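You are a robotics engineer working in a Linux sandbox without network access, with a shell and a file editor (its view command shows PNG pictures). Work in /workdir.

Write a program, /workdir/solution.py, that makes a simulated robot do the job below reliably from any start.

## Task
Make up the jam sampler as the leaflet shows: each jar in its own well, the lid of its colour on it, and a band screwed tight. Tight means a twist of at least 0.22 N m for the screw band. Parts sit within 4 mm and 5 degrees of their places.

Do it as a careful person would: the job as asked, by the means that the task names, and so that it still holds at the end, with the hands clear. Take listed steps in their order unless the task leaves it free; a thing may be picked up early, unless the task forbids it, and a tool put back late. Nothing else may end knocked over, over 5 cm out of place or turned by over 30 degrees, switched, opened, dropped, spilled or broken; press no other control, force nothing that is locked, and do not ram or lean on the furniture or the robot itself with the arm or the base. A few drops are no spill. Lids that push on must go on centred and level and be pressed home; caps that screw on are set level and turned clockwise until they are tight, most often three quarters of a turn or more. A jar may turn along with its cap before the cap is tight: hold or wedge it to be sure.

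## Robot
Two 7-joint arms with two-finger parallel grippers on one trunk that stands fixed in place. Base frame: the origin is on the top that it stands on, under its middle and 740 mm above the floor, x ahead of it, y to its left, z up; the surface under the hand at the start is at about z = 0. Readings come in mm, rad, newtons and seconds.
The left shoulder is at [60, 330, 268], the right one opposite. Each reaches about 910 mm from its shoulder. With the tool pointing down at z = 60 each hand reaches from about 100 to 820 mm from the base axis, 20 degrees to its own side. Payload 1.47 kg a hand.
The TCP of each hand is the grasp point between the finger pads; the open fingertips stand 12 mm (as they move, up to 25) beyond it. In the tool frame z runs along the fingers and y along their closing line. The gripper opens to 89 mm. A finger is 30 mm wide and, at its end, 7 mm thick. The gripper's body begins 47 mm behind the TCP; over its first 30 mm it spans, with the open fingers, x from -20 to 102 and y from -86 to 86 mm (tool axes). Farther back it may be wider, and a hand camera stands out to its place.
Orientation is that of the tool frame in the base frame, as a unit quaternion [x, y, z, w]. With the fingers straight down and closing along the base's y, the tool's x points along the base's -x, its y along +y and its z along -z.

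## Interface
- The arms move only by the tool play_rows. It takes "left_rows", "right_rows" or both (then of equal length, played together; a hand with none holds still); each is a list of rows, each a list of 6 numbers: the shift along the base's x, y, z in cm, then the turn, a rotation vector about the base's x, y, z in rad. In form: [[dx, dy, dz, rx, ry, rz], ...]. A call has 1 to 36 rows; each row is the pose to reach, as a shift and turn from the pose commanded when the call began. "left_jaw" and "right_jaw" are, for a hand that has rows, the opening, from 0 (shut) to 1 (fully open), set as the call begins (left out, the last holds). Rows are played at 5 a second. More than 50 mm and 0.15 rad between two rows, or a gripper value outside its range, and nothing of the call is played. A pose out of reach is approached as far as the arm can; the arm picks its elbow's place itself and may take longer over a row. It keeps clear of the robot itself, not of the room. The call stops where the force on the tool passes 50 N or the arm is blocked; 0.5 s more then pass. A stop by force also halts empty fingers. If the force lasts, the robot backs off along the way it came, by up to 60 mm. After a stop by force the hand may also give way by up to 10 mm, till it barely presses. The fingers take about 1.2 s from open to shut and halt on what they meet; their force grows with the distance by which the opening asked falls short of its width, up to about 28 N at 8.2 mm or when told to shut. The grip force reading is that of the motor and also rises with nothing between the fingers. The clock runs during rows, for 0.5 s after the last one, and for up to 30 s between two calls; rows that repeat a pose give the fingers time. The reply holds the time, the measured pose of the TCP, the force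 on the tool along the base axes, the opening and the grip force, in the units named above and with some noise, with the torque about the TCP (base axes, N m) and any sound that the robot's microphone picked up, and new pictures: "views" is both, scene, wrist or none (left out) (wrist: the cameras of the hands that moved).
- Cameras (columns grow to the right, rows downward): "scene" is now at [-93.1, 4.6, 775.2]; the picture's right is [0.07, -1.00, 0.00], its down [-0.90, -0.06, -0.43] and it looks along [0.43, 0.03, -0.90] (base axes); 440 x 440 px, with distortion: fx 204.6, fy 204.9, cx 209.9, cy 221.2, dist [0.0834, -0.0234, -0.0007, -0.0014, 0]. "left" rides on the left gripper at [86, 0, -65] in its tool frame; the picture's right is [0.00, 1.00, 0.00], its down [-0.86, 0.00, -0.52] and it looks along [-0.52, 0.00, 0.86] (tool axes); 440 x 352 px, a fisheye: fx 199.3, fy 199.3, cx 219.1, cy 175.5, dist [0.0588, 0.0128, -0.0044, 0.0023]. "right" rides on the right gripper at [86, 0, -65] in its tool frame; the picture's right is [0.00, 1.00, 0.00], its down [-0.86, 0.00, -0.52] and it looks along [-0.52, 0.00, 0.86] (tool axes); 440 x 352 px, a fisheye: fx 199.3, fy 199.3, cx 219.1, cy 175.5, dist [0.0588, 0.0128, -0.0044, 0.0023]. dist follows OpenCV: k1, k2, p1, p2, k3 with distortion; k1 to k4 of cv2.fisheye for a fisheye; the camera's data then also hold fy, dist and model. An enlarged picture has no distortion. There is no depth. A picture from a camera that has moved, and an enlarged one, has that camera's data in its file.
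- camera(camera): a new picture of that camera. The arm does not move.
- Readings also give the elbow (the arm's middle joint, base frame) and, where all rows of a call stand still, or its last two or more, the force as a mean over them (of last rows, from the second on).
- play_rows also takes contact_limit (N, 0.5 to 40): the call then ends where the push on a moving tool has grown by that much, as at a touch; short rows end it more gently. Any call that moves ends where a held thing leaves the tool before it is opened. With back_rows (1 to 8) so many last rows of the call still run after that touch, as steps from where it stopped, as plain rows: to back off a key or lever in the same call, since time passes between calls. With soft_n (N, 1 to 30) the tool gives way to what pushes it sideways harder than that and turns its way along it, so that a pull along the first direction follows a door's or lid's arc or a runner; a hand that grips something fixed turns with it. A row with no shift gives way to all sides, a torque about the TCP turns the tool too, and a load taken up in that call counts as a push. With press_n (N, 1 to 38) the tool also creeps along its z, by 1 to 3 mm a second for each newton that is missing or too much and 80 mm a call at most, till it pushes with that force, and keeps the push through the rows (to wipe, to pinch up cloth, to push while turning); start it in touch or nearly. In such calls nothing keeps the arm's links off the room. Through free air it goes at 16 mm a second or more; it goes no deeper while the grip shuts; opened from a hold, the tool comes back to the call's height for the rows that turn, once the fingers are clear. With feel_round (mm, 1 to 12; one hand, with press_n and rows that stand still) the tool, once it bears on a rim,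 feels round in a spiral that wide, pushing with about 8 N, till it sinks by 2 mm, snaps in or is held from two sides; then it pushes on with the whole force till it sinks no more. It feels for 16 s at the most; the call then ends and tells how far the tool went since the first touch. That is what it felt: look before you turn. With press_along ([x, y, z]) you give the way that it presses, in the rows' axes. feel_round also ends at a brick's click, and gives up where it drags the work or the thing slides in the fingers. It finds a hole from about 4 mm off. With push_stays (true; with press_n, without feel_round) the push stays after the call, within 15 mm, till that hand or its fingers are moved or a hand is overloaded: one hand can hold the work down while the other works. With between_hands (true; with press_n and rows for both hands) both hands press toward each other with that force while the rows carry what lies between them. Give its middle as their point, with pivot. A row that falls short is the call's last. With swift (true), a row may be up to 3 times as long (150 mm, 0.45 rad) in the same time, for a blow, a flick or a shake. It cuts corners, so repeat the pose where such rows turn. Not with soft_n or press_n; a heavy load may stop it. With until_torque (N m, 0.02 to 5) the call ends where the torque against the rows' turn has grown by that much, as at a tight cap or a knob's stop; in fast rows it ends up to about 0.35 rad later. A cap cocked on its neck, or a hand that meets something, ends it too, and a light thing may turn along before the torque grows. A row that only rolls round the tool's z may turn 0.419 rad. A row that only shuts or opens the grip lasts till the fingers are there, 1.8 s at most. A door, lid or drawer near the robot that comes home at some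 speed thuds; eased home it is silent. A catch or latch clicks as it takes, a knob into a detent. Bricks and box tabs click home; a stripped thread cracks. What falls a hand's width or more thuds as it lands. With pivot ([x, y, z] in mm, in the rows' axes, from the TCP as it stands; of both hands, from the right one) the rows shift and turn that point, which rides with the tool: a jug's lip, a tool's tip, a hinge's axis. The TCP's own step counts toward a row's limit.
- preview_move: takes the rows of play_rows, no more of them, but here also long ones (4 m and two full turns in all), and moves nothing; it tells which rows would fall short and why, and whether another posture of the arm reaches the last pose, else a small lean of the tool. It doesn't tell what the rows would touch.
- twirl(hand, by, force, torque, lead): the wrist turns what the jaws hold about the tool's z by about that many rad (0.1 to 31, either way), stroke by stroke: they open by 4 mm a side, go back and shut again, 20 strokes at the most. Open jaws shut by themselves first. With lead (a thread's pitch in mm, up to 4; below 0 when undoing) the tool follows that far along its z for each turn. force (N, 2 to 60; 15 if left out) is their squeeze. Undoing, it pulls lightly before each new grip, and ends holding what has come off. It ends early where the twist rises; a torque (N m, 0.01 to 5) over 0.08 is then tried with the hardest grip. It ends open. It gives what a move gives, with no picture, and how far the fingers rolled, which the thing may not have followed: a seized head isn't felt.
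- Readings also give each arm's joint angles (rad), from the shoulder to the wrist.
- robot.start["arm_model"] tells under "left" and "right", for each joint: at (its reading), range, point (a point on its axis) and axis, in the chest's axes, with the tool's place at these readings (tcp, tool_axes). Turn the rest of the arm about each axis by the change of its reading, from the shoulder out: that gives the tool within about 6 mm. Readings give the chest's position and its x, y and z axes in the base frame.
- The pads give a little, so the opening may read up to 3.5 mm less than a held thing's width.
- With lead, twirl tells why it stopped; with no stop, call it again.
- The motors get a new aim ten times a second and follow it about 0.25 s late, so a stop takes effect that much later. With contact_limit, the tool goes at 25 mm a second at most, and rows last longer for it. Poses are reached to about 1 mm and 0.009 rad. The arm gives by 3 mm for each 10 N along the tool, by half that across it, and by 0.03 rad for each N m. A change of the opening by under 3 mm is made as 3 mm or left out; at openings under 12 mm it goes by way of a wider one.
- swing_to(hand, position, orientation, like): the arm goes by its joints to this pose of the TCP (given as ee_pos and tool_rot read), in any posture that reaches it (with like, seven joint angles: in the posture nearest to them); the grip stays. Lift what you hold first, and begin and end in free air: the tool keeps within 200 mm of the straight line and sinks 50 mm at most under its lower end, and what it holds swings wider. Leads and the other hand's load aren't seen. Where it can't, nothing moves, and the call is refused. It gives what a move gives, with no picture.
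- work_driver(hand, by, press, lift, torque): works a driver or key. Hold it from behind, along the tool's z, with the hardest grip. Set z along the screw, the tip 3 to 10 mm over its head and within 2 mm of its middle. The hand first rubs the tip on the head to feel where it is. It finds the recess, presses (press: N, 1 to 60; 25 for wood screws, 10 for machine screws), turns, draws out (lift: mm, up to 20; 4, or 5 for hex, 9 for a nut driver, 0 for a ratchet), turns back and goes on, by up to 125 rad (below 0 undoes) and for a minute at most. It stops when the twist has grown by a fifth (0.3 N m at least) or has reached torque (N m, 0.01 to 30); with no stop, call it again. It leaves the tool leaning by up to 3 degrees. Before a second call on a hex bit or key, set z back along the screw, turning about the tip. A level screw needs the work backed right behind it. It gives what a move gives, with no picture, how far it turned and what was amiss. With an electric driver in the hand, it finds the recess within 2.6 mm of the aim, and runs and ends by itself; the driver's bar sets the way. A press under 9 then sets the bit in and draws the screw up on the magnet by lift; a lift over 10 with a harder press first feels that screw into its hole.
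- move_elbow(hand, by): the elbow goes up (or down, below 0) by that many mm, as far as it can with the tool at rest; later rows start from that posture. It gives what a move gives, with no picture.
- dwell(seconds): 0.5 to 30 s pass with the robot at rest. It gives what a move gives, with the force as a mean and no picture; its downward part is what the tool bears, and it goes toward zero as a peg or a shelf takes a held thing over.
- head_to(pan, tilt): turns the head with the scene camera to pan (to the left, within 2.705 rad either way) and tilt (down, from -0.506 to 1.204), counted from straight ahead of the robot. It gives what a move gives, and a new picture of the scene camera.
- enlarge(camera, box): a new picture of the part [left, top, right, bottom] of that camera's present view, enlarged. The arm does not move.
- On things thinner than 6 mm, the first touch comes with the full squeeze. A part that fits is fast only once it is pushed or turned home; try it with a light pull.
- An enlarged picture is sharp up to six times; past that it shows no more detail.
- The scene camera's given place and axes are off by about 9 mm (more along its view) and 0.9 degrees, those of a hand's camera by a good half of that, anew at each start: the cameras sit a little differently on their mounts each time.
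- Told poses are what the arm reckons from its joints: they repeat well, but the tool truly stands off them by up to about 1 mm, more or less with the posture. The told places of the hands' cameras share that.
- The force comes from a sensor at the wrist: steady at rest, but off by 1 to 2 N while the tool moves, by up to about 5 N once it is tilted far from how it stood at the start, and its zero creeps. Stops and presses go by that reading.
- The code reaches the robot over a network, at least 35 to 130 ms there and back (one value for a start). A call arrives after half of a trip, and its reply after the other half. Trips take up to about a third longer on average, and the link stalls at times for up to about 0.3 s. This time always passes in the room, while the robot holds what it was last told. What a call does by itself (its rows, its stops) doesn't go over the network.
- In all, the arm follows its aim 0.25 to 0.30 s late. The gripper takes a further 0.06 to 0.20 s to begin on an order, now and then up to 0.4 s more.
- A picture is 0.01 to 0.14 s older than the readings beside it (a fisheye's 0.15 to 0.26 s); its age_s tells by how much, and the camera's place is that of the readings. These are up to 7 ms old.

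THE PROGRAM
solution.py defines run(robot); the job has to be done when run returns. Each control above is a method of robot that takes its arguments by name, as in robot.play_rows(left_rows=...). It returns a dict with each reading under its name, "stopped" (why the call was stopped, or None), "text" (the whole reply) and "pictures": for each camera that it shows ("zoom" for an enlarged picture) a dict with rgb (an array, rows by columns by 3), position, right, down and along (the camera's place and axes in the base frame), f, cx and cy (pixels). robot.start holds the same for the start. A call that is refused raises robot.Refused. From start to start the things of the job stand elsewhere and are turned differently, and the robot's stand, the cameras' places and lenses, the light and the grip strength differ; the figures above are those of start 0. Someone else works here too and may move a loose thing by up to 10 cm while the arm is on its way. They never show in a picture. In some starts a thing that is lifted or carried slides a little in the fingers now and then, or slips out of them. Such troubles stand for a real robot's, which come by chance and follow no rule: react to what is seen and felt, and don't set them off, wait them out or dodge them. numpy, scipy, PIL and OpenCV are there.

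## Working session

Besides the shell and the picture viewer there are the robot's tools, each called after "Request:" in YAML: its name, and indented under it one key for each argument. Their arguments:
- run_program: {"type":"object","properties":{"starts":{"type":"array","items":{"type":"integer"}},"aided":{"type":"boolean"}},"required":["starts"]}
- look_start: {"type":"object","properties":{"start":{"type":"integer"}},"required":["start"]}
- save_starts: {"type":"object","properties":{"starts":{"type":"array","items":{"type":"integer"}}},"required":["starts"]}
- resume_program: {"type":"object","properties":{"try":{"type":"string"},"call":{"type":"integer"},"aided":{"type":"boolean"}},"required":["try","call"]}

Start 0 reads:
time: 0.0
left_ee_pos: [463.6, 431.6, 266.4]
left_tool_rot: [-0.001, 1.0, 0.001, 0.0]
left_contact_force: [0.0, 0.0, 0.0]
left_wrist_torque: [0.0, 0.0, 0.0]
left_width: 88.8
left_grip_force: 0.0
left_joint angles: [-1.023, -0.272, 0.703, 2.142, 0.185, 1.215, 2.74]
left_elbow: [67.9, 278.1, 560.9]
right_ee_pos: [457.1, -68.9, 257.0]
right_tool_rot: [0.001, 1.0, 0.0, -0.001]
right_contact_force: [0.0, 0.0, 0.0]
right_wrist_torque: [0.0, 0.0, 0.0]
right_width: 88.8
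right_grip_force: 0.1
right_joint angles: [0.485, 0.003, 0.098, 1.953, 0.0, 1.187, -2.559]
right_elbow: [103.9, -301.0, 561.0]
chest position: [0.0, 0.0, 268.1]
chest axes: [[1.0, -0.0004, 0.0], [0.0004, 1.0, 0.0], [0.0, 0.0, 1.0]]
head pan, tilt: [0.068, 1.122]
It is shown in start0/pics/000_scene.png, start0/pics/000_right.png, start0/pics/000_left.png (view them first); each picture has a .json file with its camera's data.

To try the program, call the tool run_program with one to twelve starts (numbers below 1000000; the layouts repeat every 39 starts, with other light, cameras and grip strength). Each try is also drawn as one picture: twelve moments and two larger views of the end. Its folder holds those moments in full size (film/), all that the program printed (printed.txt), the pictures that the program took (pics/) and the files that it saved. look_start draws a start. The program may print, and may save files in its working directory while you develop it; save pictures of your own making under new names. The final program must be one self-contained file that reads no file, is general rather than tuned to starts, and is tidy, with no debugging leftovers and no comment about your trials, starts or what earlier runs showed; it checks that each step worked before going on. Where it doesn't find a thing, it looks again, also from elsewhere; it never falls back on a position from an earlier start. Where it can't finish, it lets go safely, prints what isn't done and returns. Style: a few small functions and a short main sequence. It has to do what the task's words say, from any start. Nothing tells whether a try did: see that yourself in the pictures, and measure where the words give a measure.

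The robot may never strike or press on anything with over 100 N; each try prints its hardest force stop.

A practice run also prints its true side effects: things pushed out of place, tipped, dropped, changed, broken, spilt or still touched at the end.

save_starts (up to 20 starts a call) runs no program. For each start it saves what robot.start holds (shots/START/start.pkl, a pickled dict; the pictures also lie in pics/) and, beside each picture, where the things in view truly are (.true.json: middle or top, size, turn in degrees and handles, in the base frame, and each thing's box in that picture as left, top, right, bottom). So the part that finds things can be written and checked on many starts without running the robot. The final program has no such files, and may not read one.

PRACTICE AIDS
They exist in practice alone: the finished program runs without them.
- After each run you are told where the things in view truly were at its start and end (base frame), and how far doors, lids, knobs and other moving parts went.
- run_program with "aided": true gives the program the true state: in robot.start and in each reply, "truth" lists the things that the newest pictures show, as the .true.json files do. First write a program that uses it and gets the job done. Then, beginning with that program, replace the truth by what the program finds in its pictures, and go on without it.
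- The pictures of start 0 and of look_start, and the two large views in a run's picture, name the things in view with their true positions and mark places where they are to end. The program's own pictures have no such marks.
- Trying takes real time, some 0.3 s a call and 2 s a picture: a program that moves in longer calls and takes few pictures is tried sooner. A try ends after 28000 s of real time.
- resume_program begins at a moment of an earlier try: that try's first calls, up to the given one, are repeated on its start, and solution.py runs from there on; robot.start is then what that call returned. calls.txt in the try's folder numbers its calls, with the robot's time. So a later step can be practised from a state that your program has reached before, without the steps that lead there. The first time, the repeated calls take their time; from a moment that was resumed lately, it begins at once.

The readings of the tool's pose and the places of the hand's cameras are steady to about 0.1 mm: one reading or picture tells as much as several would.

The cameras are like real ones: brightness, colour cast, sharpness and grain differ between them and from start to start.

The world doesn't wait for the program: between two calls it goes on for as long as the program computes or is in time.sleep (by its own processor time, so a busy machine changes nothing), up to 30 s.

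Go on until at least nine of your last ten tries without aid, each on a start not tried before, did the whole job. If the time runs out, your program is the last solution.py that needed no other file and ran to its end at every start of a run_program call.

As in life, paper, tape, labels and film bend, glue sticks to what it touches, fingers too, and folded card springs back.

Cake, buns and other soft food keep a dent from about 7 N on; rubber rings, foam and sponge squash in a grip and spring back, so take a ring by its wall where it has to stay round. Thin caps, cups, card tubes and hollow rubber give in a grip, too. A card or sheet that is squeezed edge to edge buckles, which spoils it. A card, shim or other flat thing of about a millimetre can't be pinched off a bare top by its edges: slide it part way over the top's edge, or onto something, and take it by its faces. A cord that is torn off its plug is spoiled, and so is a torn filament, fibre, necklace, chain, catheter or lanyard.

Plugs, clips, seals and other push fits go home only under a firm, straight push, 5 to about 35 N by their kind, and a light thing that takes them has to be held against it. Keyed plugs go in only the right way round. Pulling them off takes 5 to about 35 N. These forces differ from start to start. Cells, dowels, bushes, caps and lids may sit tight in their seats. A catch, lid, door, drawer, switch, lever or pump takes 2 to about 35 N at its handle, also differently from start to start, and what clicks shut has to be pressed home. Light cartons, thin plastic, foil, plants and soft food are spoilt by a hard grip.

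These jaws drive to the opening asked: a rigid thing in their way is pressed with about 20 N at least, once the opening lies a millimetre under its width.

```bash
cd /workdir; ls -laR . | head -50; cat start0/pics/*.json; nproc; free -g; python3 -c "import cv2, scipy, numpy; print(cv2.__version__, scipy.__version__, numpy.__version__)"
```

```text
.:
total 16
drwxr-xr-x  4 agent agent 4096 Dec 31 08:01 .
drwxr-xr-x 22 root  root  4096 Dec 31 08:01 ..
drwxr-xr-x  2 agent agent 4096 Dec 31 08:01 pics
drwxr-xr-x  3 agent agent 4096 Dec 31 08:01 start0

./pics:
total 8
drwxr-xr-x 2 agent agent 4096 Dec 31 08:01 .
drwxr-xr-x 4 agent agent 4096 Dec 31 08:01 ..

./start0:
total 12
drwxr-xr-x 3 agent agent 4096 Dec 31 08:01 .
drwxr-xr-x 4 agent agent 4096 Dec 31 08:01 ..
drwxr-xr-x 2 agent agent 4096 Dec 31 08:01 pics

./start0/pics:
total 748
drwxr-xr-x 2 agent agent   4096 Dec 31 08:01 .
drwxr-xr-x 3 agent agent   4096 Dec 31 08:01 ..
-rw-r--r-- 1 agent agent    268 Jan  1  1970 000_left.json
-rw-r--r-- 1 agent agent 213887 Jan  1  1970 000_left.png
-rw-r--r-- 1 agent agent    268 Jan  1  1970 000_right.json
-rw-r--r-- 1 agent agent 228227 Jan  1  1970 000_right.png
-rw-r--r-- 1 agent agent    273 Jan  1  1970 000_scene.json
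-rw-r--r-- 1 agent agent 294975 Jan  1  1970 000_scene.png
{"position": [378.3, 431.2, 331.7], "right": [-0.0032, 1.0, 0.0038], "down": [0.8556, 0.0008, 0.5177], "along": [0.5177, 0.0049, -0.8556], "f": 199.3, "cx": 219.1, "cy": 175.5, "fy": 199.3, "dist": [0.0588, 0.0128, -0.0044, 0.0023], "model": "fisheye", "age_s": 0.209}{"position": [371.6, -68.7, 321.9], "right": [0.0001, 1.0, 0.0022], "down": [0.8567, -0.0013, 0.5158], "along": [0.5158, 0.0018, -0.8567], "f": 199.3, "cx": 219.1, "cy": 175.5, "fy": 199.3, "dist": [0.0588, 0.0128, -0.0044, 0.0023], "model": "fisheye", "age_s": 0.222}{"position": [-93.1, 4.6, 775.2], "right": [0.0673, -0.9977, 0.0], "down": [-0.8992, -0.0606, -0.4334], "along": [0.4324, 0.0292, -0.9012], "f": 204.6, "cx": 209.9, "cy": 221.2, "fy": 204.9, "dist": [0.0834, -0.0234, -0.0007, -0.0014, 0], "model": "radial", "age_s": 0.048}2
               total        used        free      shared  buff/cache   available
Mem:               3           0           3           0           0           3
Swap:              0           0           0
4.12.0 1.16.1 2.3.5
```

View /workdir/start0/pics/000_scene.png

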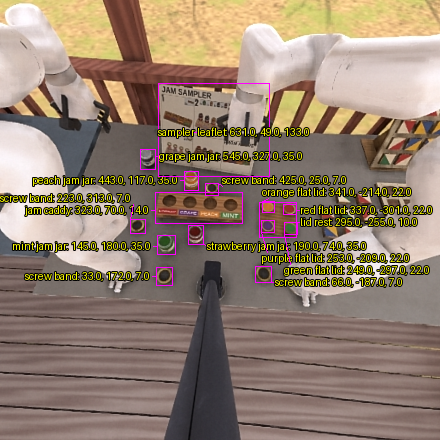

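View /workdir/start0/pics/000_right.png

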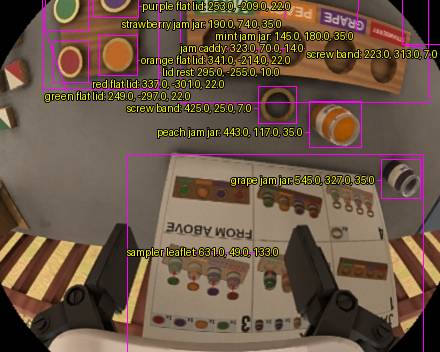

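View /workdir/start0/pics/000_left.png

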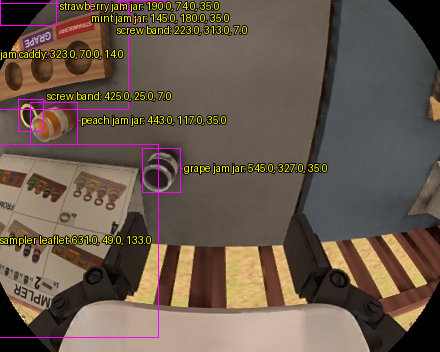

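Request:
save_starts:
  starts: [0,1,2,3,4,5,6,7,8,9,10,11,12,13,14,15,16,17,18,19]

```text
shots/0: start.pkl, pics/000_scene.true.json, pics/000_right.true.json, pics/000_left.true.json
shots/1: start.pkl, pics/000_scene.true.json, pics/000_right.true.json, pics/000_left.true.json
shots/2: start.pkl, pics/000_scene.true.json, pics/000_right.true.json, pics/000_left.true.json
shots/3: start.pkl, pics/000_scene.true.json, pics/000_right.true.json, pics/000_left.true.json
shots/4: start.pkl, pics/000_scene.true.json, pics/000_right.true.json, pics/000_left.true.json
shots/5: start.pkl, pics/000_scene.true.json, pics/000_right.true.json, pics/000_left.true.json
shots/6: start.pkl, pics/000_scene.true.json, pics/000_right.true.json, pics/000_left.true.json
shots/7: start.pkl, pics/000_scene.true.json, pics/000_right.true.json, pics/000_left.true.json
shots/8: start.pkl, pics/000_scene.true.json, pics/000_right.true.json, pics/000_left.true.json
shots/9: start.pkl, pics/000_scene.true.json, pics/000_right.true.json, pics/000_left.true.json
shots/10: start.pkl, pics/000_scene.true.json, pics/000_right.true.json, pics/000_left.true.json
shots/11: start.pkl, pics/000_scene.true.json, pics/000_right.true.json, pics/000_left.true.json
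shots/12: start.pkl, pics/000_scene.true.json, pics/000_right.true.json, pics/000_left.true.json
shots/13: start.pkl, pics/000_scene.true.json, pics/000_right.true.json, pics/000_left.true.json
shots/14: start.pkl, pics/000_scene.true.json, pics/000_right.true.json, pics/000_left.true.json
shots/15: start.pkl, pics/000_scene.true.json, pics/000_right.true.json, pics/000_left.true.json
shots/16: start.pkl, pics/000_scene.true.json, pics/000_right.true.json, pics/000_left.true.json
shots/17: start.pkl, pics/000_scene.true.json, pics/000_right.true.json, pics/000_left.true.json
shots/18: start.pkl, pics/000_scene.true.json, pics/000_right.true.json, pics/000_left.true.json
shots/19: start.pkl, pics/000_scene.true.json, pics/000_right.true.json, pics/000_left.true.json
```

Request:
save_starts:
  starts: [20,21,22,23,24,25,26,27,28,29,30,31,32,33,34,35,36,37,38,39]

```text
shots/20: start.pkl, pics/000_scene.true.json, pics/000_right.true.json, pics/000_left.true.json
shots/21: start.pkl, pics/000_scene.true.json, pics/000_right.true.json, pics/000_left.true.json
shots/22: start.pkl, pics/000_scene.true.json, pics/000_right.true.json, pics/000_left.true.json
shots/23: start.pkl, pics/000_scene.true.json, pics/000_right.true.json, pics/000_left.true.json
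shots/24: start.pkl, pics/000_scene.true.json, pics/000_right.true.json, pics/000_left.true.json
shots/25: start.pkl, pics/000_scene.true.json, pics/000_right.true.json, pics/000_left.true.json
shots/26: start.pkl, pics/000_scene.true.json, pics/000_right.true.json, pics/000_left.true.json
shots/27: start.pkl, pics/000_scene.true.json, pics/000_right.true.json, pics/000_left.true.json
shots/28: start.pkl, pics/000_scene.true.json, pics/000_right.true.json, pics/000_left.true.json
shots/29: start.pkl, pics/000_scene.true.json, pics/000_right.true.json, pics/000_left.true.json
shots/30: start.pkl, pics/000_scene.true.json, pics/000_right.true.json, pics/000_left.true.json
shots/31: start.pkl, pics/000_scene.true.json, pics/000_right.true.json, pics/000_left.true.json
shots/32: start.pkl, pics/000_scene.true.json, pics/000_right.true.json, pics/000_left.true.json
shots/33: start.pkl, pics/000_scene.true.json, pics/000_right.true.json, pics/000_left.true.json
shots/34: start.pkl, pics/000_scene.true.json, pics/000_right.true.json, pics/000_left.true.json
shots/35: start.pkl, pics/000_scene.true.json, pics/000_right.true.json, pics/000_left.true.json
shots/36: start.pkl, pics/000_scene.true.json, pics/000_right.true.json, pics/000_left.true.json
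shots/37: start.pkl, pics/000_scene.true.json, pics/000_right.true.json, pics/000_left.true.json
shots/38: start.pkl, pics/000_scene.true.json, pics/000_right.true.json, pics/000_left.true.json
shots/39: start.pkl, pics/000_scene.true.json, pics/000_right.true.json, pics/000_left.true.json
```

```bash
cd /workdir; ls shots/0/pics; cat shots/0/pics/000_scene.true.json; python3 -c "
import pickle
d=pickle.load(open('shots/0/start.pkl','rb'))
for k,v in d.items():
    if k=='pictures':
        for c,p in v.items(): print(c,{a:(b if a!='rgb' else b.shape) for a,b in p.items()})
    else: print(k,':',v)
"
```

```text
000_left.json
000_left.png
000_left.true.json
000_right.json
000_right.png
000_right.true.json
000_scene.json
000_scene.png
000_scene.true.json
{"time_s": 0.0, "things": [{"name": "jam caddy", "centre": [323.0, 70.0, 14.0], "size": [356.0, 108.0, 28.0], "yaw": -90.0, "tilt": 0, "foot_top_z": [0.0, 28.0], "box": [155, 192, 242, 223]}, {"name": "strawberry jam jar", "centre": [190.0, 74.0, 35.0], "size": [56.0, 56.0, 70.0], "yaw": -139.0, "tilt": 0, "foot_top_z": [0.0, 70.0], "box": [188, 225, 203, 244]}, {"name": "red flat lid", "centre": [337.0, -301.0, 22.0], "size": [50.0, 50.0, 4.0], "yaw": 177.0, "tilt": 0, "foot_top_z": [20.0, 24.0], "box": [283, 204, 296, 214]}, {"name": "grape jam jar", "centre": [545.0, 327.0, 35.0], "size": [56.0, 56.0, 70.0], "yaw": 86.0, "tilt": 0, "foot_top_z": [0.0, 70.0], "box": [140, 149, 155, 169]}, {"name": "purple flat lid", "centre": [253.0, -209.0, 22.0], "size": [50.0, 50.0, 4.0], "yaw": 177.0, "tilt": 0, "foot_top_z": [20.0, 24.0], "box": [261, 220, 274, 232]}, {"name": "peach jam jar", "centre": [443.0, 117.0, 35.0], "size": [56.0, 56.0, 70.0], "yaw": -64.0, "tilt": 0, "foot_top_z": [0.0, 70.0], "box": [184, 171, 198, 190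]}, {"name": "orange flat lid", "centre": [341.0, -214.0, 22.0], "size": [50.0, 50.0, 4.0], "yaw": 177.0, "tilt": 0, "foot_top_z": [20.0, 24.0], "box": [262, 201, 274, 212]}, {"name": "mint jam jar", "centre": [145.0, 180.0, 35.0], "size": [56.0, 56.0, 70.0], "yaw": 72.0, "tilt": 0, "foot_top_z": [0.0, 70.0], "box": [157, 235, 175, 254]}, {"name": "green flat lid", "centre": [249.0, -297.0, 22.0], "size": [50.0, 50.0, 4.0], "yaw": 177.0, "tilt": 0, "foot_top_z": [20.0, 24.0], "box": [284, 222, 297, 234]}, {"name": "screw band", "centre": [425.0, 25.0, 7.0], "size": [56.0, 56.0, 14.0], "yaw": -177.0, "tilt": 0, "foot_top_z": [0.0, 14.0], "box": [205, 183, 218, 195]}, {"name": "screw band", "centre": [66.0, -187.0, 7.0], "size": [56.0, 56.0, 14.0], "yaw": 38.0, "tilt": 0, "foot_top_z": [0.0, 14.0], "box": [255, 266, 271, 282]}, {"name": "screw band", "centre": [33.0, 172.0, 7.0], "size": [56.0, 56.0, 14.0], "yaw": -26.0, "tilt": 0, "foot_top_z": [0.0, 14.0], "box": [156, 267, 172, 285]}, {"name": "screw band", "centre": [223.0, 313.0, 7.0], "size": [56.0, 56.0, 14.0], "yaw": -120.0, "tilt": 0, "foot_top_z": [0.0, 14.0], "box": [130, 219, 145, 233]}, {"name": "sampler leaflet", "centre": [631.0, 49.0, 133.0], "size": [420.0, 193.0, 265.0], "yaw": -97.0, "tilt": 0, "foot_top_z": [0.0, 265.0], "box": [158, 83, 269, 176]}, {"name": "lid rest", "centre": [295.0, -255.0, 10.0], "size": [144.0, 144.0, 20.0], "yaw": -93.0, "tilt": 0, "foot_top_z": [0.0, 20.0], "box": [259, 202, 296, 237]}]}stopped : None
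text : time: 0.0
left_ee_pos: [463.6, 431.6, 266.4]
left_tool_rot: [-0.001, 1.0, 0.001, 0.0]
left_contact_force: [0.0, 0.0, 0.0]
left_wrist_torque: [0.0, 0.0, 0.0]
left_width: 88.8
left_grip_force: 0.0
left_joint angles: [-1.023, -0.272, 0.703, 2.142, 0.185, 1.215, 2.74]
left_elbow: [67.9, 278.1, 560.9]
right_ee_pos: [457.1, -68.9, 257.0]
right_tool_rot: [0.001, 1.0, 0.0, -0.001]
right_contact_force: [0.0, 0.0, 0.0]
right_wrist_torque: [0.0, 0.0, 0.0]
right_width: 88.8
right_grip_force: 0.1
right_joint angles: [0.485, 0.003, 0.098, 1.953, 0.0, 1.187, -2.559]
right_elbow: [103.9, -301.0, 561.0]
chest position: [0.0, 0.0, 268.1]
chest axes: [[1.0, -0.0004, 0.0], [0.0004, 1.0, 0.0], [0.0, 0.0, 1.0]]
head pan, tilt: [0.068, 1.122]
time : 0.0
left_ee_pos : [463.6, 431.6, 266.4]
left_tool_rot : [-0.001, 1.0, 0.001, 0.0]
left_contact_force : [0.0, 0.0, 0.0]
left_wrist_torque : [0.0, 0.0, 0.0]
left_width : 88.8
left_grip_force : 0.0
left_joint angles : [-1.023, -0.272, 0.703, 2.142, 0.185, 1.215, 2.74]
left_elbow : [67.9, 278.1, 560.9]
right_ee_pos : [457.1, -68.9, 257.0]
right_tool_rot : [0.001, 1.0, 0.0, -0.001]
right_contact_force : [0.0, 0.0, 0.0]
right_wrist_torque : [0.0, 0.0, 0.0]
right_width : 88.8
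right_grip_force : 0.1
right_joint angles : [0.485, 0.003, 0.098, 1.953, 0.0, 1.187, -2.559]
right_elbow : [103.9, -301.0, 561.0]
chest position : [0.0, 0.0, 268.1]
chest axes : [[1.0, -0.0004, 0.0], [0.0004, 1.0, 0.0], [0.0, 0.0, 1.0]]
head pan, tilt : [0.068, 1.122]
scene {'position': array([-93.1,   4.6, 775.2]), 'right': array([ 0.0673, -0.9977,  0.    ]), 'down': array([-0.8992, -0.0606, -0.4334]), 'along': array([ 0.4324,  0.0292, -0.9012]), 'f': 204.6, 'cx': 209.9, 'cy': 221.2, 'fy': 204.9, 'dist': array([ 0.0834, -0.0234, -0.0007, -0.0014,  0.    ]), 'model': 'radial', 'age_s': 0.048, 'rgb': (440, 440, 3)}
right {'position': array([371.6, -68.7, 321.9]), 'right': array([1.0e-04, 1.0e+00, 2.2e-03]), 'down': array([ 0.8567, -0.0013,  0.5158]), 'along': array([ 0.5158,  0.0018, -0.8567]), 'f': 199.3, 'cx': 219.1, 'cy': 175.5, 'fy': 199.3, 'dist': array([ 0.0588,  0.0128, -0.0044,  0.0023]), 'model': 'fisheye', 'age_s': 0.222, 'rgb': (352, 440, 3)}
left {'position': array([378.3, 431.2, 331.7]), 'right': array([-0.0032,  1.    ,  0.0038]), 'down': array([8.556e-01, 8.000e-04, 5.177e-01]), 'along': array([ 0.5177,  0.0049, -0.8556]), 'f': 199.3, 'cx': 219.1, 'cy': 175.5, 'fy': 199.3, 'dist': array([ 0.0588,  0.0128, -0.0044,  0.0023]), 'model': 'fisheye', 'age_s': 0.209, 'rgb': (352, 440, 3)}
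arm_model : {'left': {'at': [-1.02276, -0.2721, 0.7025, 2.14169, 0.18535, 1.21423, 2.73999], 'range': [[-3.05433, 3.05433], [-2.02458, 2.05949], [-3.05433, 3.05433], [-0.05236, 3.15905], [-3.05433, 3.05433], [-1.65806, 3.10669], [-3.05433, 3.05433]], 'point': [[60.0, 330.0, 0.0], [60.0, 330.0, 0.0], [19.0, 262.8, 282.3], [68.0, 278.0, 293.0], [393.3, 401.5, 245.3], [393.3, 401.5, 245.3], [463.2, 431.5, 148.3]], 'axis': [[0.0, 0.0, -1.0], [-0.8535, 0.5211, 0.0], [0.1401, 0.2294, -0.9632], [-0.3271, 0.9289, 0.1737], [-0.862, -0.3686, 0.3479], [-0.3929, 0.9196, 0.0009], [-0.0007, -0.0013, 1.0]], 'slides': [False, False, False, False, False, False, False], 'tcp': [463.3, 431.7, -1.5], 'tool_axes': [[-1.0, -0.0022, -0.0007], [-0.0022, 1.0, 0.0013], [0.0007, 0.0013, -1.0]]}, 'right': {'at': [0.4845, 0.00279, 0.09687, 1.95302, 0.00035, 1.18717, -2.55935], 'range': [[-3.05433, 3.05433], [-2.02458, 2.05949], [-3.05433, 3.05433], [-0.05236, 3.15905], [-3.05433, 3.05433], [-1.65806, 3.10669], [-3.05433, 3.05433]], 'point': [[60.0, -330.0, 0.0], [60.0, -330.0, 0.0], [60.7, -329.6, 293.0], [104.6, -300.8, 292.9], [394.2, -110.4, 236.1], [394.2, -110.4, 236.1], [457.6, -68.7, 139.0]], 'axis': [[0.0, 0.0, 1.0], [-0.4658, 0.8849, 0.0], [0.0025, 0.0013, 1.0], [-0.5492, 0.8357, 0.0003], [0.7745, 0.5091, -0.3756], [-0.5491, 0.8358, 0.0007], [-0.0015, -0.0002, -1.0]], 'slides': [False, False, False, False, False, False, False], 'tcp': [457.4, -68.8, -10.8], 'tool_axes': [[-1.0, 0.001, 0.0015], [0.001, 1.0, -0.0002], [-0.0015, -0.0002, -1.0]]}}
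```

```bash
cd /workdir; python3 -c "
import json,pickle
for s in range(40):
    th={}
    allt=[]
    for c in ['scene','left','right']:
        for t in json.load(open(f'shots/{s}/pics/000_{c}.true.json'))['things']:
            k=(t['name'],tuple(t['centre']))
            if k not in th: th[k]=(t,c)
    d=pickle.load(open(f'shots/{s}/start.pkl','rb'))
    print('---',s,d['left_ee_pos'],d['right_ee_pos'],d['head pan, tilt'],d['chest position'],d['pictures']['scene']['position'],d['pictures']['scene']['f'])
    print('   '+'; '.join(f\"{k[0].replace(' jam','').replace(' flat','').replace('screw ','')}{'' if c=='scene' else '*'} {int(t['centre'][0])},{int(t['centre'][1])}\"+(f\" y{t['yaw']:.0f} {t['size']}\" if k[0] in('jam caddy','lid rest','sampler leaflet') else '') for k,(t,c) in th.items()))
"
```

```text
--- 0 [463.6, 431.6, 266.4] [457.1, -68.9, 257.0] [0.068, 1.122] [0.0, 0.0, 268.1] [-93.1   4.6 775.2] 204.6
   jam caddy 323,70 y-90 [356.0, 108.0, 28.0]; strawberry jar 190,74; red lid 337,-301; grape jar 545,327; purple lid 253,-209; peach jar 443,117; orange lid 341,-214; mint jar 145,180; green lid 249,-297; band 425,25; band 66,-187; band 33,172; band 223,313; sampler leaflet 631,49 y-97 [420.0, 193.0, 265.0]; lid rest 295,-255 y-93 [144.0, 144.0, 20.0]
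--- 1 [462.9, -2.0, 312.8] [455.0, -472.1, 325.7] [-0.265, 1.119] [0.2, -0.0, 267.9] [-95.  -17.7 775.5] 177.1
   jam caddy 268,-140 y-97 [356.0, 108.0, 28.0]; strawberry jar 419,98; red lid 319,-474; grape jar 459,234; purple lid 231,-386; peach jar 423,-85; orange lid 319,-386; mint jar 188,96; green lid 231,-474; band 432,-438; band 413,-223; band 325,265; band 165,201; sampler leaflet 647,-38 y-98 [420.0, 193.0, 265.0]; red and cream tile 330,-602; lid rest 275,-430 y-90 [144.0, 144.0, 20.0]
--- 2 [461.8, 29.5, 298.1] [396.2, -485.2, 278.7] [-0.166, 1.107] [0.0, 0.0, 267.9] [-92.6 -11.2 776.2] 209.7
   jam caddy 318,-70 y-90 [356.0, 108.0, 28.0]; strawberry jar 445,-34; red lid 359,-414; grape jar 132,-19; purple lid 241,-374; peach jar 584,282; orange lid 320,-335; mint jar 432,150; green lid 280,-453; band 567,-470; band 421,-125; band 303,273; band 118,218; red and cream tile 330,-552; lid rest 300,-394 y-64 [144.0, 144.0, 20.0]; green and cream tile 410,-632
--- 3 [491.7, 22.3, 335.1] [94.0, -729.0, 282.8] [-0.155, 1.175] [0.2, 0.1, 268.0] [-98.   -9.7 771.8] 173.5
   jam caddy 195,-139 y173 [356.0, 108.0, 28.0]; strawberry jar 362,185; red lid 250,-493; grape jar 83,215; purple lid 146,-424; peach jar 248,25; orange lid 232,-407; mint jar 245,177; green lid 164,-510; band 249,-313; band 370,-521; band 271,353; band 455,117; green and cream tile 200,-762; red and cream tile 200,-682; blue and yellow tile 200,-602
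--- 4 [389.8, -32.2, 315.9] [67.3, -730.6, 256.0] [-0.274, 1.087] [0.2, 0.3, 268.1] [-92.8 -18.8 777.6] 178.6
   jam caddy 325,-190 y-90 [356.0, 108.0, 28.0]; strawberry jar 163,212; red lid 246,-524; grape jar 269,154; purple lid 148,-447; peach jar 134,30; orange lid 235,-436; mint jar 434,117; green lid 159,-535; band 460,-129; band 523,-473; band 430,13; band 188,-249; red and cream tile 250,-732; blue and yellow tile 250,-652; green and cream tile 250,-812
--- 5 [397.5, 428.4, 338.1] [460.2, 49.2, 249.4] [0.443, 1.035] [0.1, 0.2, 268.2] [-93.2  31.7 781.4] 184.8
   jam caddy 279,125 y-166 [356.0, 108.0, 28.0]; strawberry jar 592,538; red lid 286,-141; grape jar 312,330; purple lid 220,-35; peach jar 467,535; orange lid 305,-55; mint jar 256,526; green lid 200,-121; band 614,-103; band 446,-96; band 208,328; band 153,529; sampler leaflet 605,205 y-94 [420.0, 193.0, 265.0]; lid rest 253,-88 y-103 [144.0, 144.0, 20.0]; red and cream tile 330,-252
--- 6 [462.7, -8.5, 288.7] [117.7, -726.0, 274.9] [-0.269, 1.073] [-0.1, -0.2, 268.0] [-91.6 -18.9 778.6] 221.0
   jam caddy 191,-87 y80 [356.0, 108.0, 28.0]; strawberry jar 168,168; red lid 260,-515; grape jar 364,272; purple lid 150,-457; peach jar 339,36; orange lid 234,-431; mint jar 288,168; green lid 176,-541; band 556,-441; band 400,-517; band 372,-110; band 438,-10; red and cream tile 250,-732; sampler leaflet 624,-160 y-91 [420.0, 193.0, 265.0]; blue and yellow tile 250,-652
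--- 7 [68.5, 730.4, 352.8] [383.9, 77.3, 306.0] [0.483, 1.049] [-0.1, 0.1, 267.9] [-95.4  33.9 780.4] 179.5
   jam caddy 265,287 y-87 [356.0, 108.0, 28.0]; strawberry jar 305,673; red lid 366,-55; grape jar 501,532; purple lid 294,46; peach jar 268,564; orange lid 381,32; mint jar 398,311; green lid 279,-41; band 435,-158; band 104,90; band 114,430; band 102,668; lid rest 330,-5 y-99 [144.0, 144.0, 20.0]; sampler leaflet 587,208 y-94 [420.0, 193.0, 265.0]; red and cream tile 280,-202
--- 8 [455.0, 84.3, 252.6] [367.0, -282.3, 323.5] [-0.29, 1.038] [0.1, 0.2, 267.9] [-89.4 -21.  781.1] 188.4
   jam caddy 261,-136 y-9 [356.0, 108.0, 28.0]; strawberry jar 109,192; red lid 290,-530; grape jar 325,212; purple lid 213,-432; peach jar 418,215; orange lid 301,-442; mint jar 250,95; green lid 203,-519; band 395,-352; band 241,-289; band 348,-6; band 606,170; sampler leaflet 585,-141 y-85 [420.0, 193.0, 265.0]; lid rest 252,-481 y-97 [144.0, 144.0, 20.0]
--- 9 [364.3, 144.0, 307.3] [397.8, -236.8, 301.0] [0.037, 1.011] [-0.1, 0.1, 268.1] [-84.2   2.8 783.3] 181.5
   jam caddy 280,-78 y146 [356.0, 108.0, 28.0]; strawberry jar 402,255; red lid 363,-375; grape jar 303,400; purple lid 273,-289; peach jar 313,152; orange lid 361,-287; mint jar 273,257; green lid 275,-377; band 452,-272; band 569,-298; band 196,405; band 183,197; lid rest 318,-332 y-89 [144.0, 144.0, 20.0]; sampler leaflet 652,16 y-89 [420.0, 193.0, 265.0]; red and cream tile 330,-502
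--- 10 [388.3, -49.5, 338.4] [402.6, -498.8, 330.9] [-0.265, 1.131] [-0.1, 0.0, 267.9] [-91.  -18.9 763.8] 177.6
   jam caddy 249,-149 y-174 [356.0, 108.0, 28.0]; strawberry jar 103,5; red lid 403,-498; grape jar 362,120; purple lid 284,-460; peach jar 371,249; orange lid 362,-419; mint jar 342,-12; green lid 324,-538; band 207,-303; band 381,-290; band 208,-5; band 143,120; lid rest 343,-479 y-63 [144.0, 144.0, 20.0]; red and cream tile 330,-652; blue and yellow tile 250,-652
--- 11 [449.3, 110.5, 258.6] [388.0, -252.2, 320.9] [0.024, 1.201] [0.0, -0.1, 268.1] [-99.5   1.5 770.2] 220.6
   jam caddy 239,-139 y-176 [356.0, 108.0, 28.0]; strawberry jar 350,247; red lid 333,-408; grape jar 379,398; purple lid 266,-302; peach jar 525,295; orange lid 352,-322; mint jar 296,59; green lid 247,-388; band 552,-292; band 448,-313; band 199,81; band 223,258; sampler leaflet 590,-9 y-74 [420.0, 193.0, 265.0]; lid rest 300,-355 y-103 [144.0, 144.0, 20.0]; red and cream tile 330,-552
--- 12 [443.3, 133.8, 243.9] [356.3, -162.6, 333.2] [0.012, 1.107] [0.0, -0.1, 268.0] [-91.7   0.8 776.2] 184.2
   jam caddy 314,-15 y-65 [356.0, 108.0, 28.0]; strawberry jar 198,236; red lid 279,-411; grape jar 100,22; purple lid 199,-316; peach jar 572,307; orange lid 287,-324; mint jar 184,397; green lid 191,-403; band 53,-176; band 484,-424; band 290,277; band 381,407; sampler leaflet 586,-93 y-93 [420.0, 193.0, 265.0]; lid rest 239,-364 y-95 [144.0, 144.0, 20.0]
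--- 13 [432.1, 165.6, 294.0] [389.8, -248.8, 302.2] [0.021, 1.089] [0.0, -0.1, 268.0] [-90.2   1.5 777.5] 220.6
   jam caddy 249,-22 y-160 [356.0, 108.0, 28.0]; strawberry jar 377,240; red lid 386,-407; grape jar 253,370; purple lid 334,-295; peach jar 348,360; orange lid 416,-325; mint jar 560,297; green lid 304,-377; band 535,-319; band 95,-221; band 202,159; band 94,187; sampler leaflet 569,13 y-85 [420.0, 193.0, 265.0]; lid rest 360,-351 y-110 [144.0, 144.0, 20.0]; red and cream tile 330,-502
--- 14 [516.4, 35.9, 263.2] [480.9, -362.3, 258.2] [-0.038, 1.108] [0.1, -0.0, 268.0] [-91.8  -2.6 776.2] 183.9
   jam caddy 319,-39 y-90 [356.0, 108.0, 28.0]; strawberry jar 438,23; red lid 435,-423; grape jar 467,247; purple lid 329,-359; peach jar 78,212; orange lid 414,-338; mint jar 268,188; green lid 350,-444; band 566,-434; band 432,-172; band 334,399; band 138,-34; sampler leaflet 612,-78 y-94 [420.0, 193.0, 265.0]; lid rest 382,-391 y-76 [144.0, 144.0, 20.0]; red and cream tile 330,-552
--- 15 [390.5, -31.3, 320.3] [86.1, -729.7, 342.1] [-0.318, 0.972] [-0.1, -0.2, 268.1] [-85.3 -24.5 786.2] 204.2
   jam caddy 314,-181 y-90 [356.0, 108.0, 28.0]; strawberry jar 380,71; red lid 250,-543; grape jar 468,-191; purple lid 178,-442; peach jar 465,-31; orange lid 265,-456; mint jar 193,195; green lid 164,-529; band 162,-179; band 485,-368; band 145,-15; band 385,257; sampler leaflet 647,-93 y-95 [420.0, 193.0, 265.0]; red and cream tile 250,-732; blue and yellow tile 250,-652
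--- 16 [430.1, 457.0, 292.8] [463.1, -15.0, 278.7] [0.375, 1.079] [-0.1, 0.1, 268.0] [-94.3  25.8 778.2] 182.3
   jam caddy 307,158 y-94 [356.0, 108.0, 28.0]; strawberry jar 126,451; red lid 303,-166; grape jar 259,437; purple lid 218,-76; peach jar 430,215; orange lid 306,-78; mint jar 442,99; green lid 215,-164; band 638,-114; band 448,-11; band 172,139; band 169,310; sampler leaflet 614,169 y-89 [420.0, 193.0, 265.0]; lid rest 261,-121 y-92 [144.0, 144.0, 20.0]
--- 17 [439.0, 145.7, 271.2] [408.3, -218.3, 324.1] [-0.035, 1.026] [-0.0, -0.1, 268.0] [-85.5  -2.6 782. ] 174.0
   jam caddy 303,-79 y-95 [356.0, 108.0, 28.0]; strawberry jar 350,192; red lid 283,-429; grape jar 350,366; purple lid 211,-328; peach jar 595,276; orange lid 298,-342; mint jar 462,-68; green lid 196,-415; band 502,-380; band 432,-264; band 151,-131; band 222,223; sampler leaflet 632,-51 y-95 [420.0, 193.0, 265.0]; lid rest 247,-378 y-99 [144.0, 144.0, 20.0]
--- 18 [386.4, 68.0, 348.0] [395.1, -294.3, 353.3] [-0.087, 1.197] [0.1, -0.0, 268.1] [-99.5  -5.2 770.4] 186.1
   jam caddy 327,-81 y-90 [356.0, 108.0, 28.0]; strawberry jar 466,-152; red lid 267,-444; grape jar 158,-7; purple lid 193,-344; peach jar 318,222; orange lid 280,-357; mint jar 496,136; green lid 180,-431; band 108,-204; band 612,-413; band 44,225; band 243,372; lid rest 230,-394 y-99 [144.0, 144.0, 20.0]; sampler leaflet 656,-93 y-93 [420.0, 193.0, 265.0]; red and cream tile 330,-552
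--- 19 [397.8, 236.4, 292.1] [373.3, -118.1, 318.3] [-0.019, 1.201] [-0.2, -0.1, 268.0] [-99.4  -1.2 770.3] 188.5
   jam caddy 330,-56 y-92 [356.0, 108.0, 28.0]; strawberry jar 346,292; red lid 355,-391; grape jar 234,375; purple lid 292,-284; peach jar 511,155; orange lid 377,-306; mint jar 475,-37; green lid 270,-369; band 100,-128; band 458,-413; band 165,35; band 610,255; sampler leaflet 644,-123 y-88 [420.0, 193.0, 265.0]; lid rest 324,-338 y-105 [144.0, 144.0, 20.0]
--- 20 [507.9, 28.7, 265.5] [471.6, -443.7, 339.8] [-0.279, 1.136] [0.0, -0.1, 268.1] [-96.6 -18.2 774.4] 173.7
   jam caddy 318,-120 y-90 [356.0, 108.0, 28.0]; strawberry jar 576,143; red lid 337,-495; grape jar 95,41; purple lid 250,-406; peach jar 464,160; orange lid 338,-407; mint jar 216,160; green lid 249,-494; band 437,-393; band 431,-281; band 219,-55; band 359,279; sampler leaflet 632,-140 y-99 [420.0, 193.0, 265.0]; lid rest 294,-450 y-91 [144.0, 144.0, 20.0]; red and cream tile 330,-602
--- 21 [424.8, 184.8, 293.2] [365.1, -142.8, 309.2] [0.01, 1.077] [0.0, 0.0, 268.1] [-89.2   0.8 778.4] 197.4
   jam caddy 268,-67 y-29 [356.0, 108.0, 28.0]; strawberry jar 244,213; red lid 418,-392; grape jar 387,385; purple lid 310,-330; peach jar 571,281; orange lid 395,-307; mint jar 472,309; green lid 333,-415; band 545,-331; band 566,-439; band 281,125; band 240,337; sampler leaflet 614,-53 y-103 [420.0, 193.0, 265.0]; lid rest 364,-361 y-75 [144.0, 144.0, 20.0]
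--- 22 [376.0, 109.5, 331.5] [394.6, -241.8, 299.2] [-0.045, 1.079] [-0.2, -0.0, 267.9] [-89.4  -3.2 778.2] 193.9
   jam caddy 318,-70 y-90 [356.0, 108.0, 28.0]; strawberry jar 437,186; red lid 330,-441; grape jar 406,350; purple lid 284,-326; peach jar 469,-33; orange lid 365,-360; mint jar 142,215; green lid 249,-407; band 469,-152; band 561,-415; band 241,212; band 153,39; lid rest 307,-384 y-113 [144.0, 144.0, 20.0]; sampler leaflet 650,-81 y-92 [420.0, 193.0, 265.0]; red and cream tile 330,-552
--- 23 [389.7, 39.0, 331.4] [465.2, -387.3, 296.8] [-0.054, 1.08] [0.1, 0.0, 268.1] [-89.7  -3.8 778. ] 210.7
   jam caddy 293,-123 y179 [356.0, 108.0, 28.0]; strawberry jar 441,240; red lid 377,-336; grape jar 422,21; purple lid 307,-233; peach jar 327,143; orange lid 393,-249; mint jar 220,1; green lid 291,-320; band 180,-327; band 527,-305; band 182,131; band 475,337; lid rest 342,-285 y-101 [144.0, 144.0, 20.0]; red and cream tile 330,-502; sampler leaflet 627,-4 y-93 [420.0, 193.0, 265.0]
--- 24 [380.1, 95.7, 336.7] [423.2, -187.3, 307.5] [0.072, 1.107] [0.0, -0.0, 268.1] [-91.8   4.9 776.2] 191.4
   jam caddy 286,-33 y-109 [356.0, 108.0, 28.0]; strawberry jar 313,232; red lid 259,-400; grape jar 316,334; purple lid 224,-280; peach jar 200,420; orange lid 301,-322; mint jar 417,387; green lid 182,-358; band 561,-293; band 526,-444; band 107,115; band 184,222; sampler leaflet 573,91 y-92 [420.0, 193.0, 265.0]; lid rest 241,-340 y-118 [144.0, 144.0, 20.0]
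--- 25 [385.1, 70.6, 332.3] [382.6, -260.0, 336.1] [0.11, 1.124] [0.0, -0.1, 268.0] [-93.4   7.4 775.1] 194.0
   jam caddy 296,-122 y0 [356.0, 108.0, 28.0]; strawberry jar 409,89; red lid 379,-318; grape jar 330,37; purple lid 286,-235; peach jar 311,168; orange lid 374,-230; mint jar 233,421; green lid 291,-323; band 477,-353; band 167,-234; band 236,63; band 434,188; lid rest 332,-277 y-87 [144.0, 144.0, 20.0]; sampler leaflet 627,-28 y-91 [420.0, 193.0, 265.0]; red and cream tile 330,-502
--- 26 [382.1, 85.8, 322.8] [382.4, -260.5, 344.1] [0.024, 1.201] [0.2, -0.0, 268.0] [-99.4   1.5 770.2] 210.2
   jam caddy 282,-94 y5 [356.0, 108.0, 28.0]; strawberry jar 153,118; red lid 361,-339; grape jar 270,90; purple lid 292,-236; peach jar 413,94; orange lid 378,-253; mint jar 309,210; green lid 275,-322; band 69,-227; band 548,-263; band 404,262; band 180,317; sampler leaflet 630,107 y-93 [420.0, 193.0, 265.0]; lid rest 326,-288 y-101 [144.0, 144.0, 20.0]; red and cream tile 330,-452
--- 27 [462.0, -27.5, 304.6] [107.7, -727.1, 318.0] [-0.225, 1.098] [-0.1, 0.1, 268.1] [-92.7 -15.5 776.9] 219.8
   jam caddy 318,-170 y-90 [356.0, 108.0, 28.0]; strawberry jar 496,266; red lid 246,-534; grape jar 326,294; purple lid 173,-433; peach jar 479,24; orange lid 260,-447; mint jar 176,271; green lid 159,-520; band 465,-260; band 410,-457; band 173,72; band 170,-31; sampler leaflet 649,-209 y-85 [420.0, 193.0, 265.0]; red and cream tile 250,-732; blue and yellow tile 250,-652
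--- 28 [422.1, 189.5, 250.6] [417.3, -200.5, 297.5] [-0.063, 1.115] [0.0, -0.0, 268.0] [-92.5  -4.2 775.6] 191.4
   jam caddy 320,-64 y-90 [356.0, 108.0, 28.0]; strawberry jar 123,-14; red lid 403,-373; grape jar 488,313; purple lid 283,-342; peach jar 386,354; orange lid 358,-297; mint jar 471,171; green lid 328,-418; band 173,-142; band 456,-179; band 301,369; band 308,214; sampler leaflet 650,-2 y-98 [420.0, 193.0, 265.0]; lid rest 343,-358 y-59 [144.0, 144.0, 20.0]
--- 29 [380.3, 407.4, 315.4] [462.4, 0.7, 246.6] [0.45, 0.998] [-0.0, 0.1, 268.0] [-91.   33.4 784.1] 209.1
   jam caddy 308,180 y-174 [356.0, 108.0, 28.0]; strawberry jar 200,364; red lid 308,-31; grape jar 289,368; purple lid 206,41; peach jar 464,314; orange lid 293,56; mint jar 549,568; green lid 221,-46; band 412,-140; band 475,14; band 311,517; band 143,609; lid rest 257,5 y-80 [144.0, 144.0, 20.0]; sampler leaflet 644,210 y-85 [420.0, 193.0, 265.0]; red and cream tile 330,-252
--- 30 [425.1, 182.0, 248.5] [418.4, -198.2, 245.8] [0.239, 1.175] [0.1, 0.1, 267.9] [-99.   14.8 771.9] 217.6
   jam caddy 405,54 y-101 [356.0, 108.0, 28.0]; strawberry jar 438,502; red lid 313,-340; grape jar 300,340; purple lid 228,-249; peach jar 434,371; orange lid 316,-252; mint jar 234,200; green lid 225,-337; band 166,-141; band 463,-228; band 134,492; band 230,-19; sampler leaflet 632,84 y-95 [420.0, 193.0, 265.0]; lid rest 271,-295 y-92 [144.0, 144.0, 20.0]; red and cream tile 330,-452
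--- 31 [383.4, 513.9, 313.4] [462.3, 20.7, 304.7] [0.22, 1.108] [-0.1, 0.1, 267.9] [-93.4  14.9 776.1] 190.3
   jam caddy 270,132 y-151 [356.0, 108.0, 28.0]; strawberry jar 243,312; red lid 256,-156; grape jar 258,484; purple lid 190,-50; peach jar 354,412; orange lid 276,-70; mint jar 146,428; green lid 170,-136; band 539,-292; band 425,-273; band 461,371; band 433,567; sampler leaflet 619,78 y-98 [420.0, 193.0, 265.0]; lid rest 223,-103 y-103 [144.0, 144.0, 20.0]
--- 32 [462.8, -24.3, 279.0] [67.8, -730.2, 285.0] [-0.209, 1.119] [0.0, 0.0, 267.9] [-94.1 -14.  775.4] 195.1
   jam caddy 310,-120 y86 [356.0, 108.0, 28.0]; strawberry jar 523,79; red lid 363,-557; grape jar 378,283; purple lid 285,-460; peach jar 464,191; orange lid 372,-469; mint jar 124,199; green lid 275,-548; band 171,-482; band 483,-511; band 240,187; band 142,-89; sampler leaflet 581,-198 y-79 [420.0, 193.0, 265.0]; red and cream tile 250,-732; blue and yellow tile 250,-652
--- 33 [378.1, 101.8, 328.1] [397.2, -237.2, 336.7] [-0.073, 1.147] [-0.0, 0.0, 268.1] [-95.1  -4.7 773.6] 202.7
   jam caddy 240,-99 y171 [356.0, 108.0, 28.0]; strawberry jar 175,38; red lid 396,-347; grape jar 500,178; purple lid 313,-254; peach jar 444,270; orange lid 401,-259; mint jar 403,86; green lid 308,-342; band 219,-254; band 424,-527; band 36,183; band 186,328; sampler leaflet 588,-118 y-85 [420.0, 193.0, 265.0]; lid rest 355,-301 y-93 [144.0, 144.0, 20.0]
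--- 34 [434.0, 160.8, 291.2] [349.0, -177.9, 341.1] [-0.122, 1.101] [0.1, -0.1, 268.2] [-91.8  -8.3 776.6] 181.2
   jam caddy 252,-33 y-180 [356.0, 108.0, 28.0]; strawberry jar 407,112; red lid 424,-391; grape jar 358,292; purple lid 321,-320; peach jar 572,286; orange lid 408,-305; mint jar 293,110; green lid 337,-407; band 104,-202; band 263,-163; band 172,155; band 236,273; sampler leaflet 618,-76 y-79 [420.0, 193.0, 265.0]; lid rest 372,-356 y-80 [144.0, 144.0, 20.0]
--- 35 [424.3, 480.4, 291.4] [462.8, 3.5, 318.9] [0.421, 1.096] [-0.2, -0.1, 267.9] [-96.7  28.3 777. ] 214.3
   jam caddy 219,108 y179 [356.0, 108.0, 28.0]; strawberry jar 574,461; red lid 423,-115; grape jar 226,584; purple lid 356,-10; peach jar 419,532; orange lid 442,-29; mint jar 302,269; green lid 337,-96; band 90,-194; band 116,-73; band 414,332; band 193,355; sampler leaflet 630,116 y-83 [420.0, 193.0, 265.0]; lid rest 389,-63 y-102 [144.0, 144.0, 20.0]
--- 36 [389.1, -46.0, 291.8] [186.2, -710.1, 341.3] [-0.311, 1.096] [0.1, -0.1, 268.0] [-94.1 -21.2 777. ] 200.5
   jam caddy 323,-197 y-92 [356.0, 108.0, 28.0]; strawberry jar 379,180; red lid 370,-517; grape jar 101,196; purple lid 282,-429; peach jar 169,50; orange lid 370,-429; mint jar 388,60; green lid 282,-517; band 610,-498; band 126,-449; band 470,-119; band 185,-177; sampler leaflet 643,-98 y-94 [420.0, 193.0, 265.0]; red and cream tile 250,-732; blue and yellow tile 250,-652
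--- 37 [390.4, -31.8, 300.6] [112.2, -727.3, 272.1] [-0.243, 1.115] [-0.2, -0.0, 268.0] [-94.3 -16.2 775.7] 192.7
   jam caddy 299,-177 y22 [356.0, 108.0, 28.0]; strawberry jar 458,140; red lid 315,-497; grape jar 570,162; purple lid 200,-450; peach jar 467,238; orange lid 281,-416; mint jar 320,224; green lid 234,-531; band 412,-349; band 584,-478; band 224,86; band 75,163; red and cream tile 250,-732; blue and yellow tile 250,-652; green and cream tile 250,-812
--- 38 [452.9, 96.4, 274.0] [384.0, -258.4, 335.8] [-0.079, 1.07] [0.1, 0.1, 268.0] [-88.9  -5.6 778.9] 209.5
   jam caddy 326,-30 y-94 [356.0, 108.0, 28.0]; strawberry jar 439,-80; red lid 299,-359; grape jar 105,88; purple lid 209,-274; peach jar 409,281; orange lid 297,-271; mint jar 208,170; green lid 211,-362; band 652,-296; band 545,-252; band 451,127; band 208,270; sampler leaflet 622,79 y-87 [420.0, 193.0, 265.0]; lid rest 254,-316 y-89 [144.0, 144.0, 20.0]; red and cream tile 330,-502
--- 39 [421.8, 327.0, 255.9] [390.4, -35.5, 286.7] [-0.035, 1.145] [-0.1, -0.1, 268.1] [-94.9  -2.2 773.6] 173.1
   jam caddy 323,70 y-90 [356.0, 108.0, 28.0]; strawberry jar 190,74; red lid 337,-301; grape jar 545,327; purple lid 253,-209; peach jar 443,117; orange lid 341,-214; mint jar 145,180; green lid 249,-297; band 425,25; band 66,-187; band 33,172; band 223,313; sampler leaflet 631,49 y-97 [420.0, 193.0, 265.0]; lid rest 295,-255 y-93 [144.0, 144.0, 20.0]
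```

```bash
cd /workdir; mkdir -p dev view; cat > dev/mont.py <<'E'
import sys,cv2,numpy as np
def mont(files,out,cols=3,scale=1.0,crop=None):
    ims=[cv2.imread(f) if isinstance(f,str) else f for f in files]
    if crop: ims=[i[crop[1]:crop[3],crop[0]:crop[2]] for i in ims]
    ims=[cv2.resize(i,None,fx=scale,fy=scale,interpolation=cv2.INTER_CUBIC if scale>=1 else cv2.INTER_AREA) for i in ims]
    h=max(i.shape[0] for i in ims);w=max(i.shape[1] for i in ims)
    rows=(len(ims)+cols-1)//cols
    M=np.zeros((rows*h,cols*w,3),np.uint8)
    for k,i in enumerate(ims):
        M[k//cols*h:k//cols*h+i.shape[0],k%cols*w:k%cols*w+i.shape[1]]=i
    cv2.imwrite(out,M)
if __name__=='__main__':
    mont(sys.argv[4:],sys.argv[1],int(sys.argv[2]),float(sys.argv[3]))
E
python3 dev/mont.py view/a.png 4 1 $(for s in 1 2 3 4 5 6 7 8 9 10 11 12; do echo shots/$s/pics/000_scene.png; done)
python3 dev/mont.py view/b.png 4 1 $(for s in 1 2 3 4 5 6; do echo shots/$s/pics/000_left.png shots/$s/pics/000_right.png; done)
```

```text
(no output)
```

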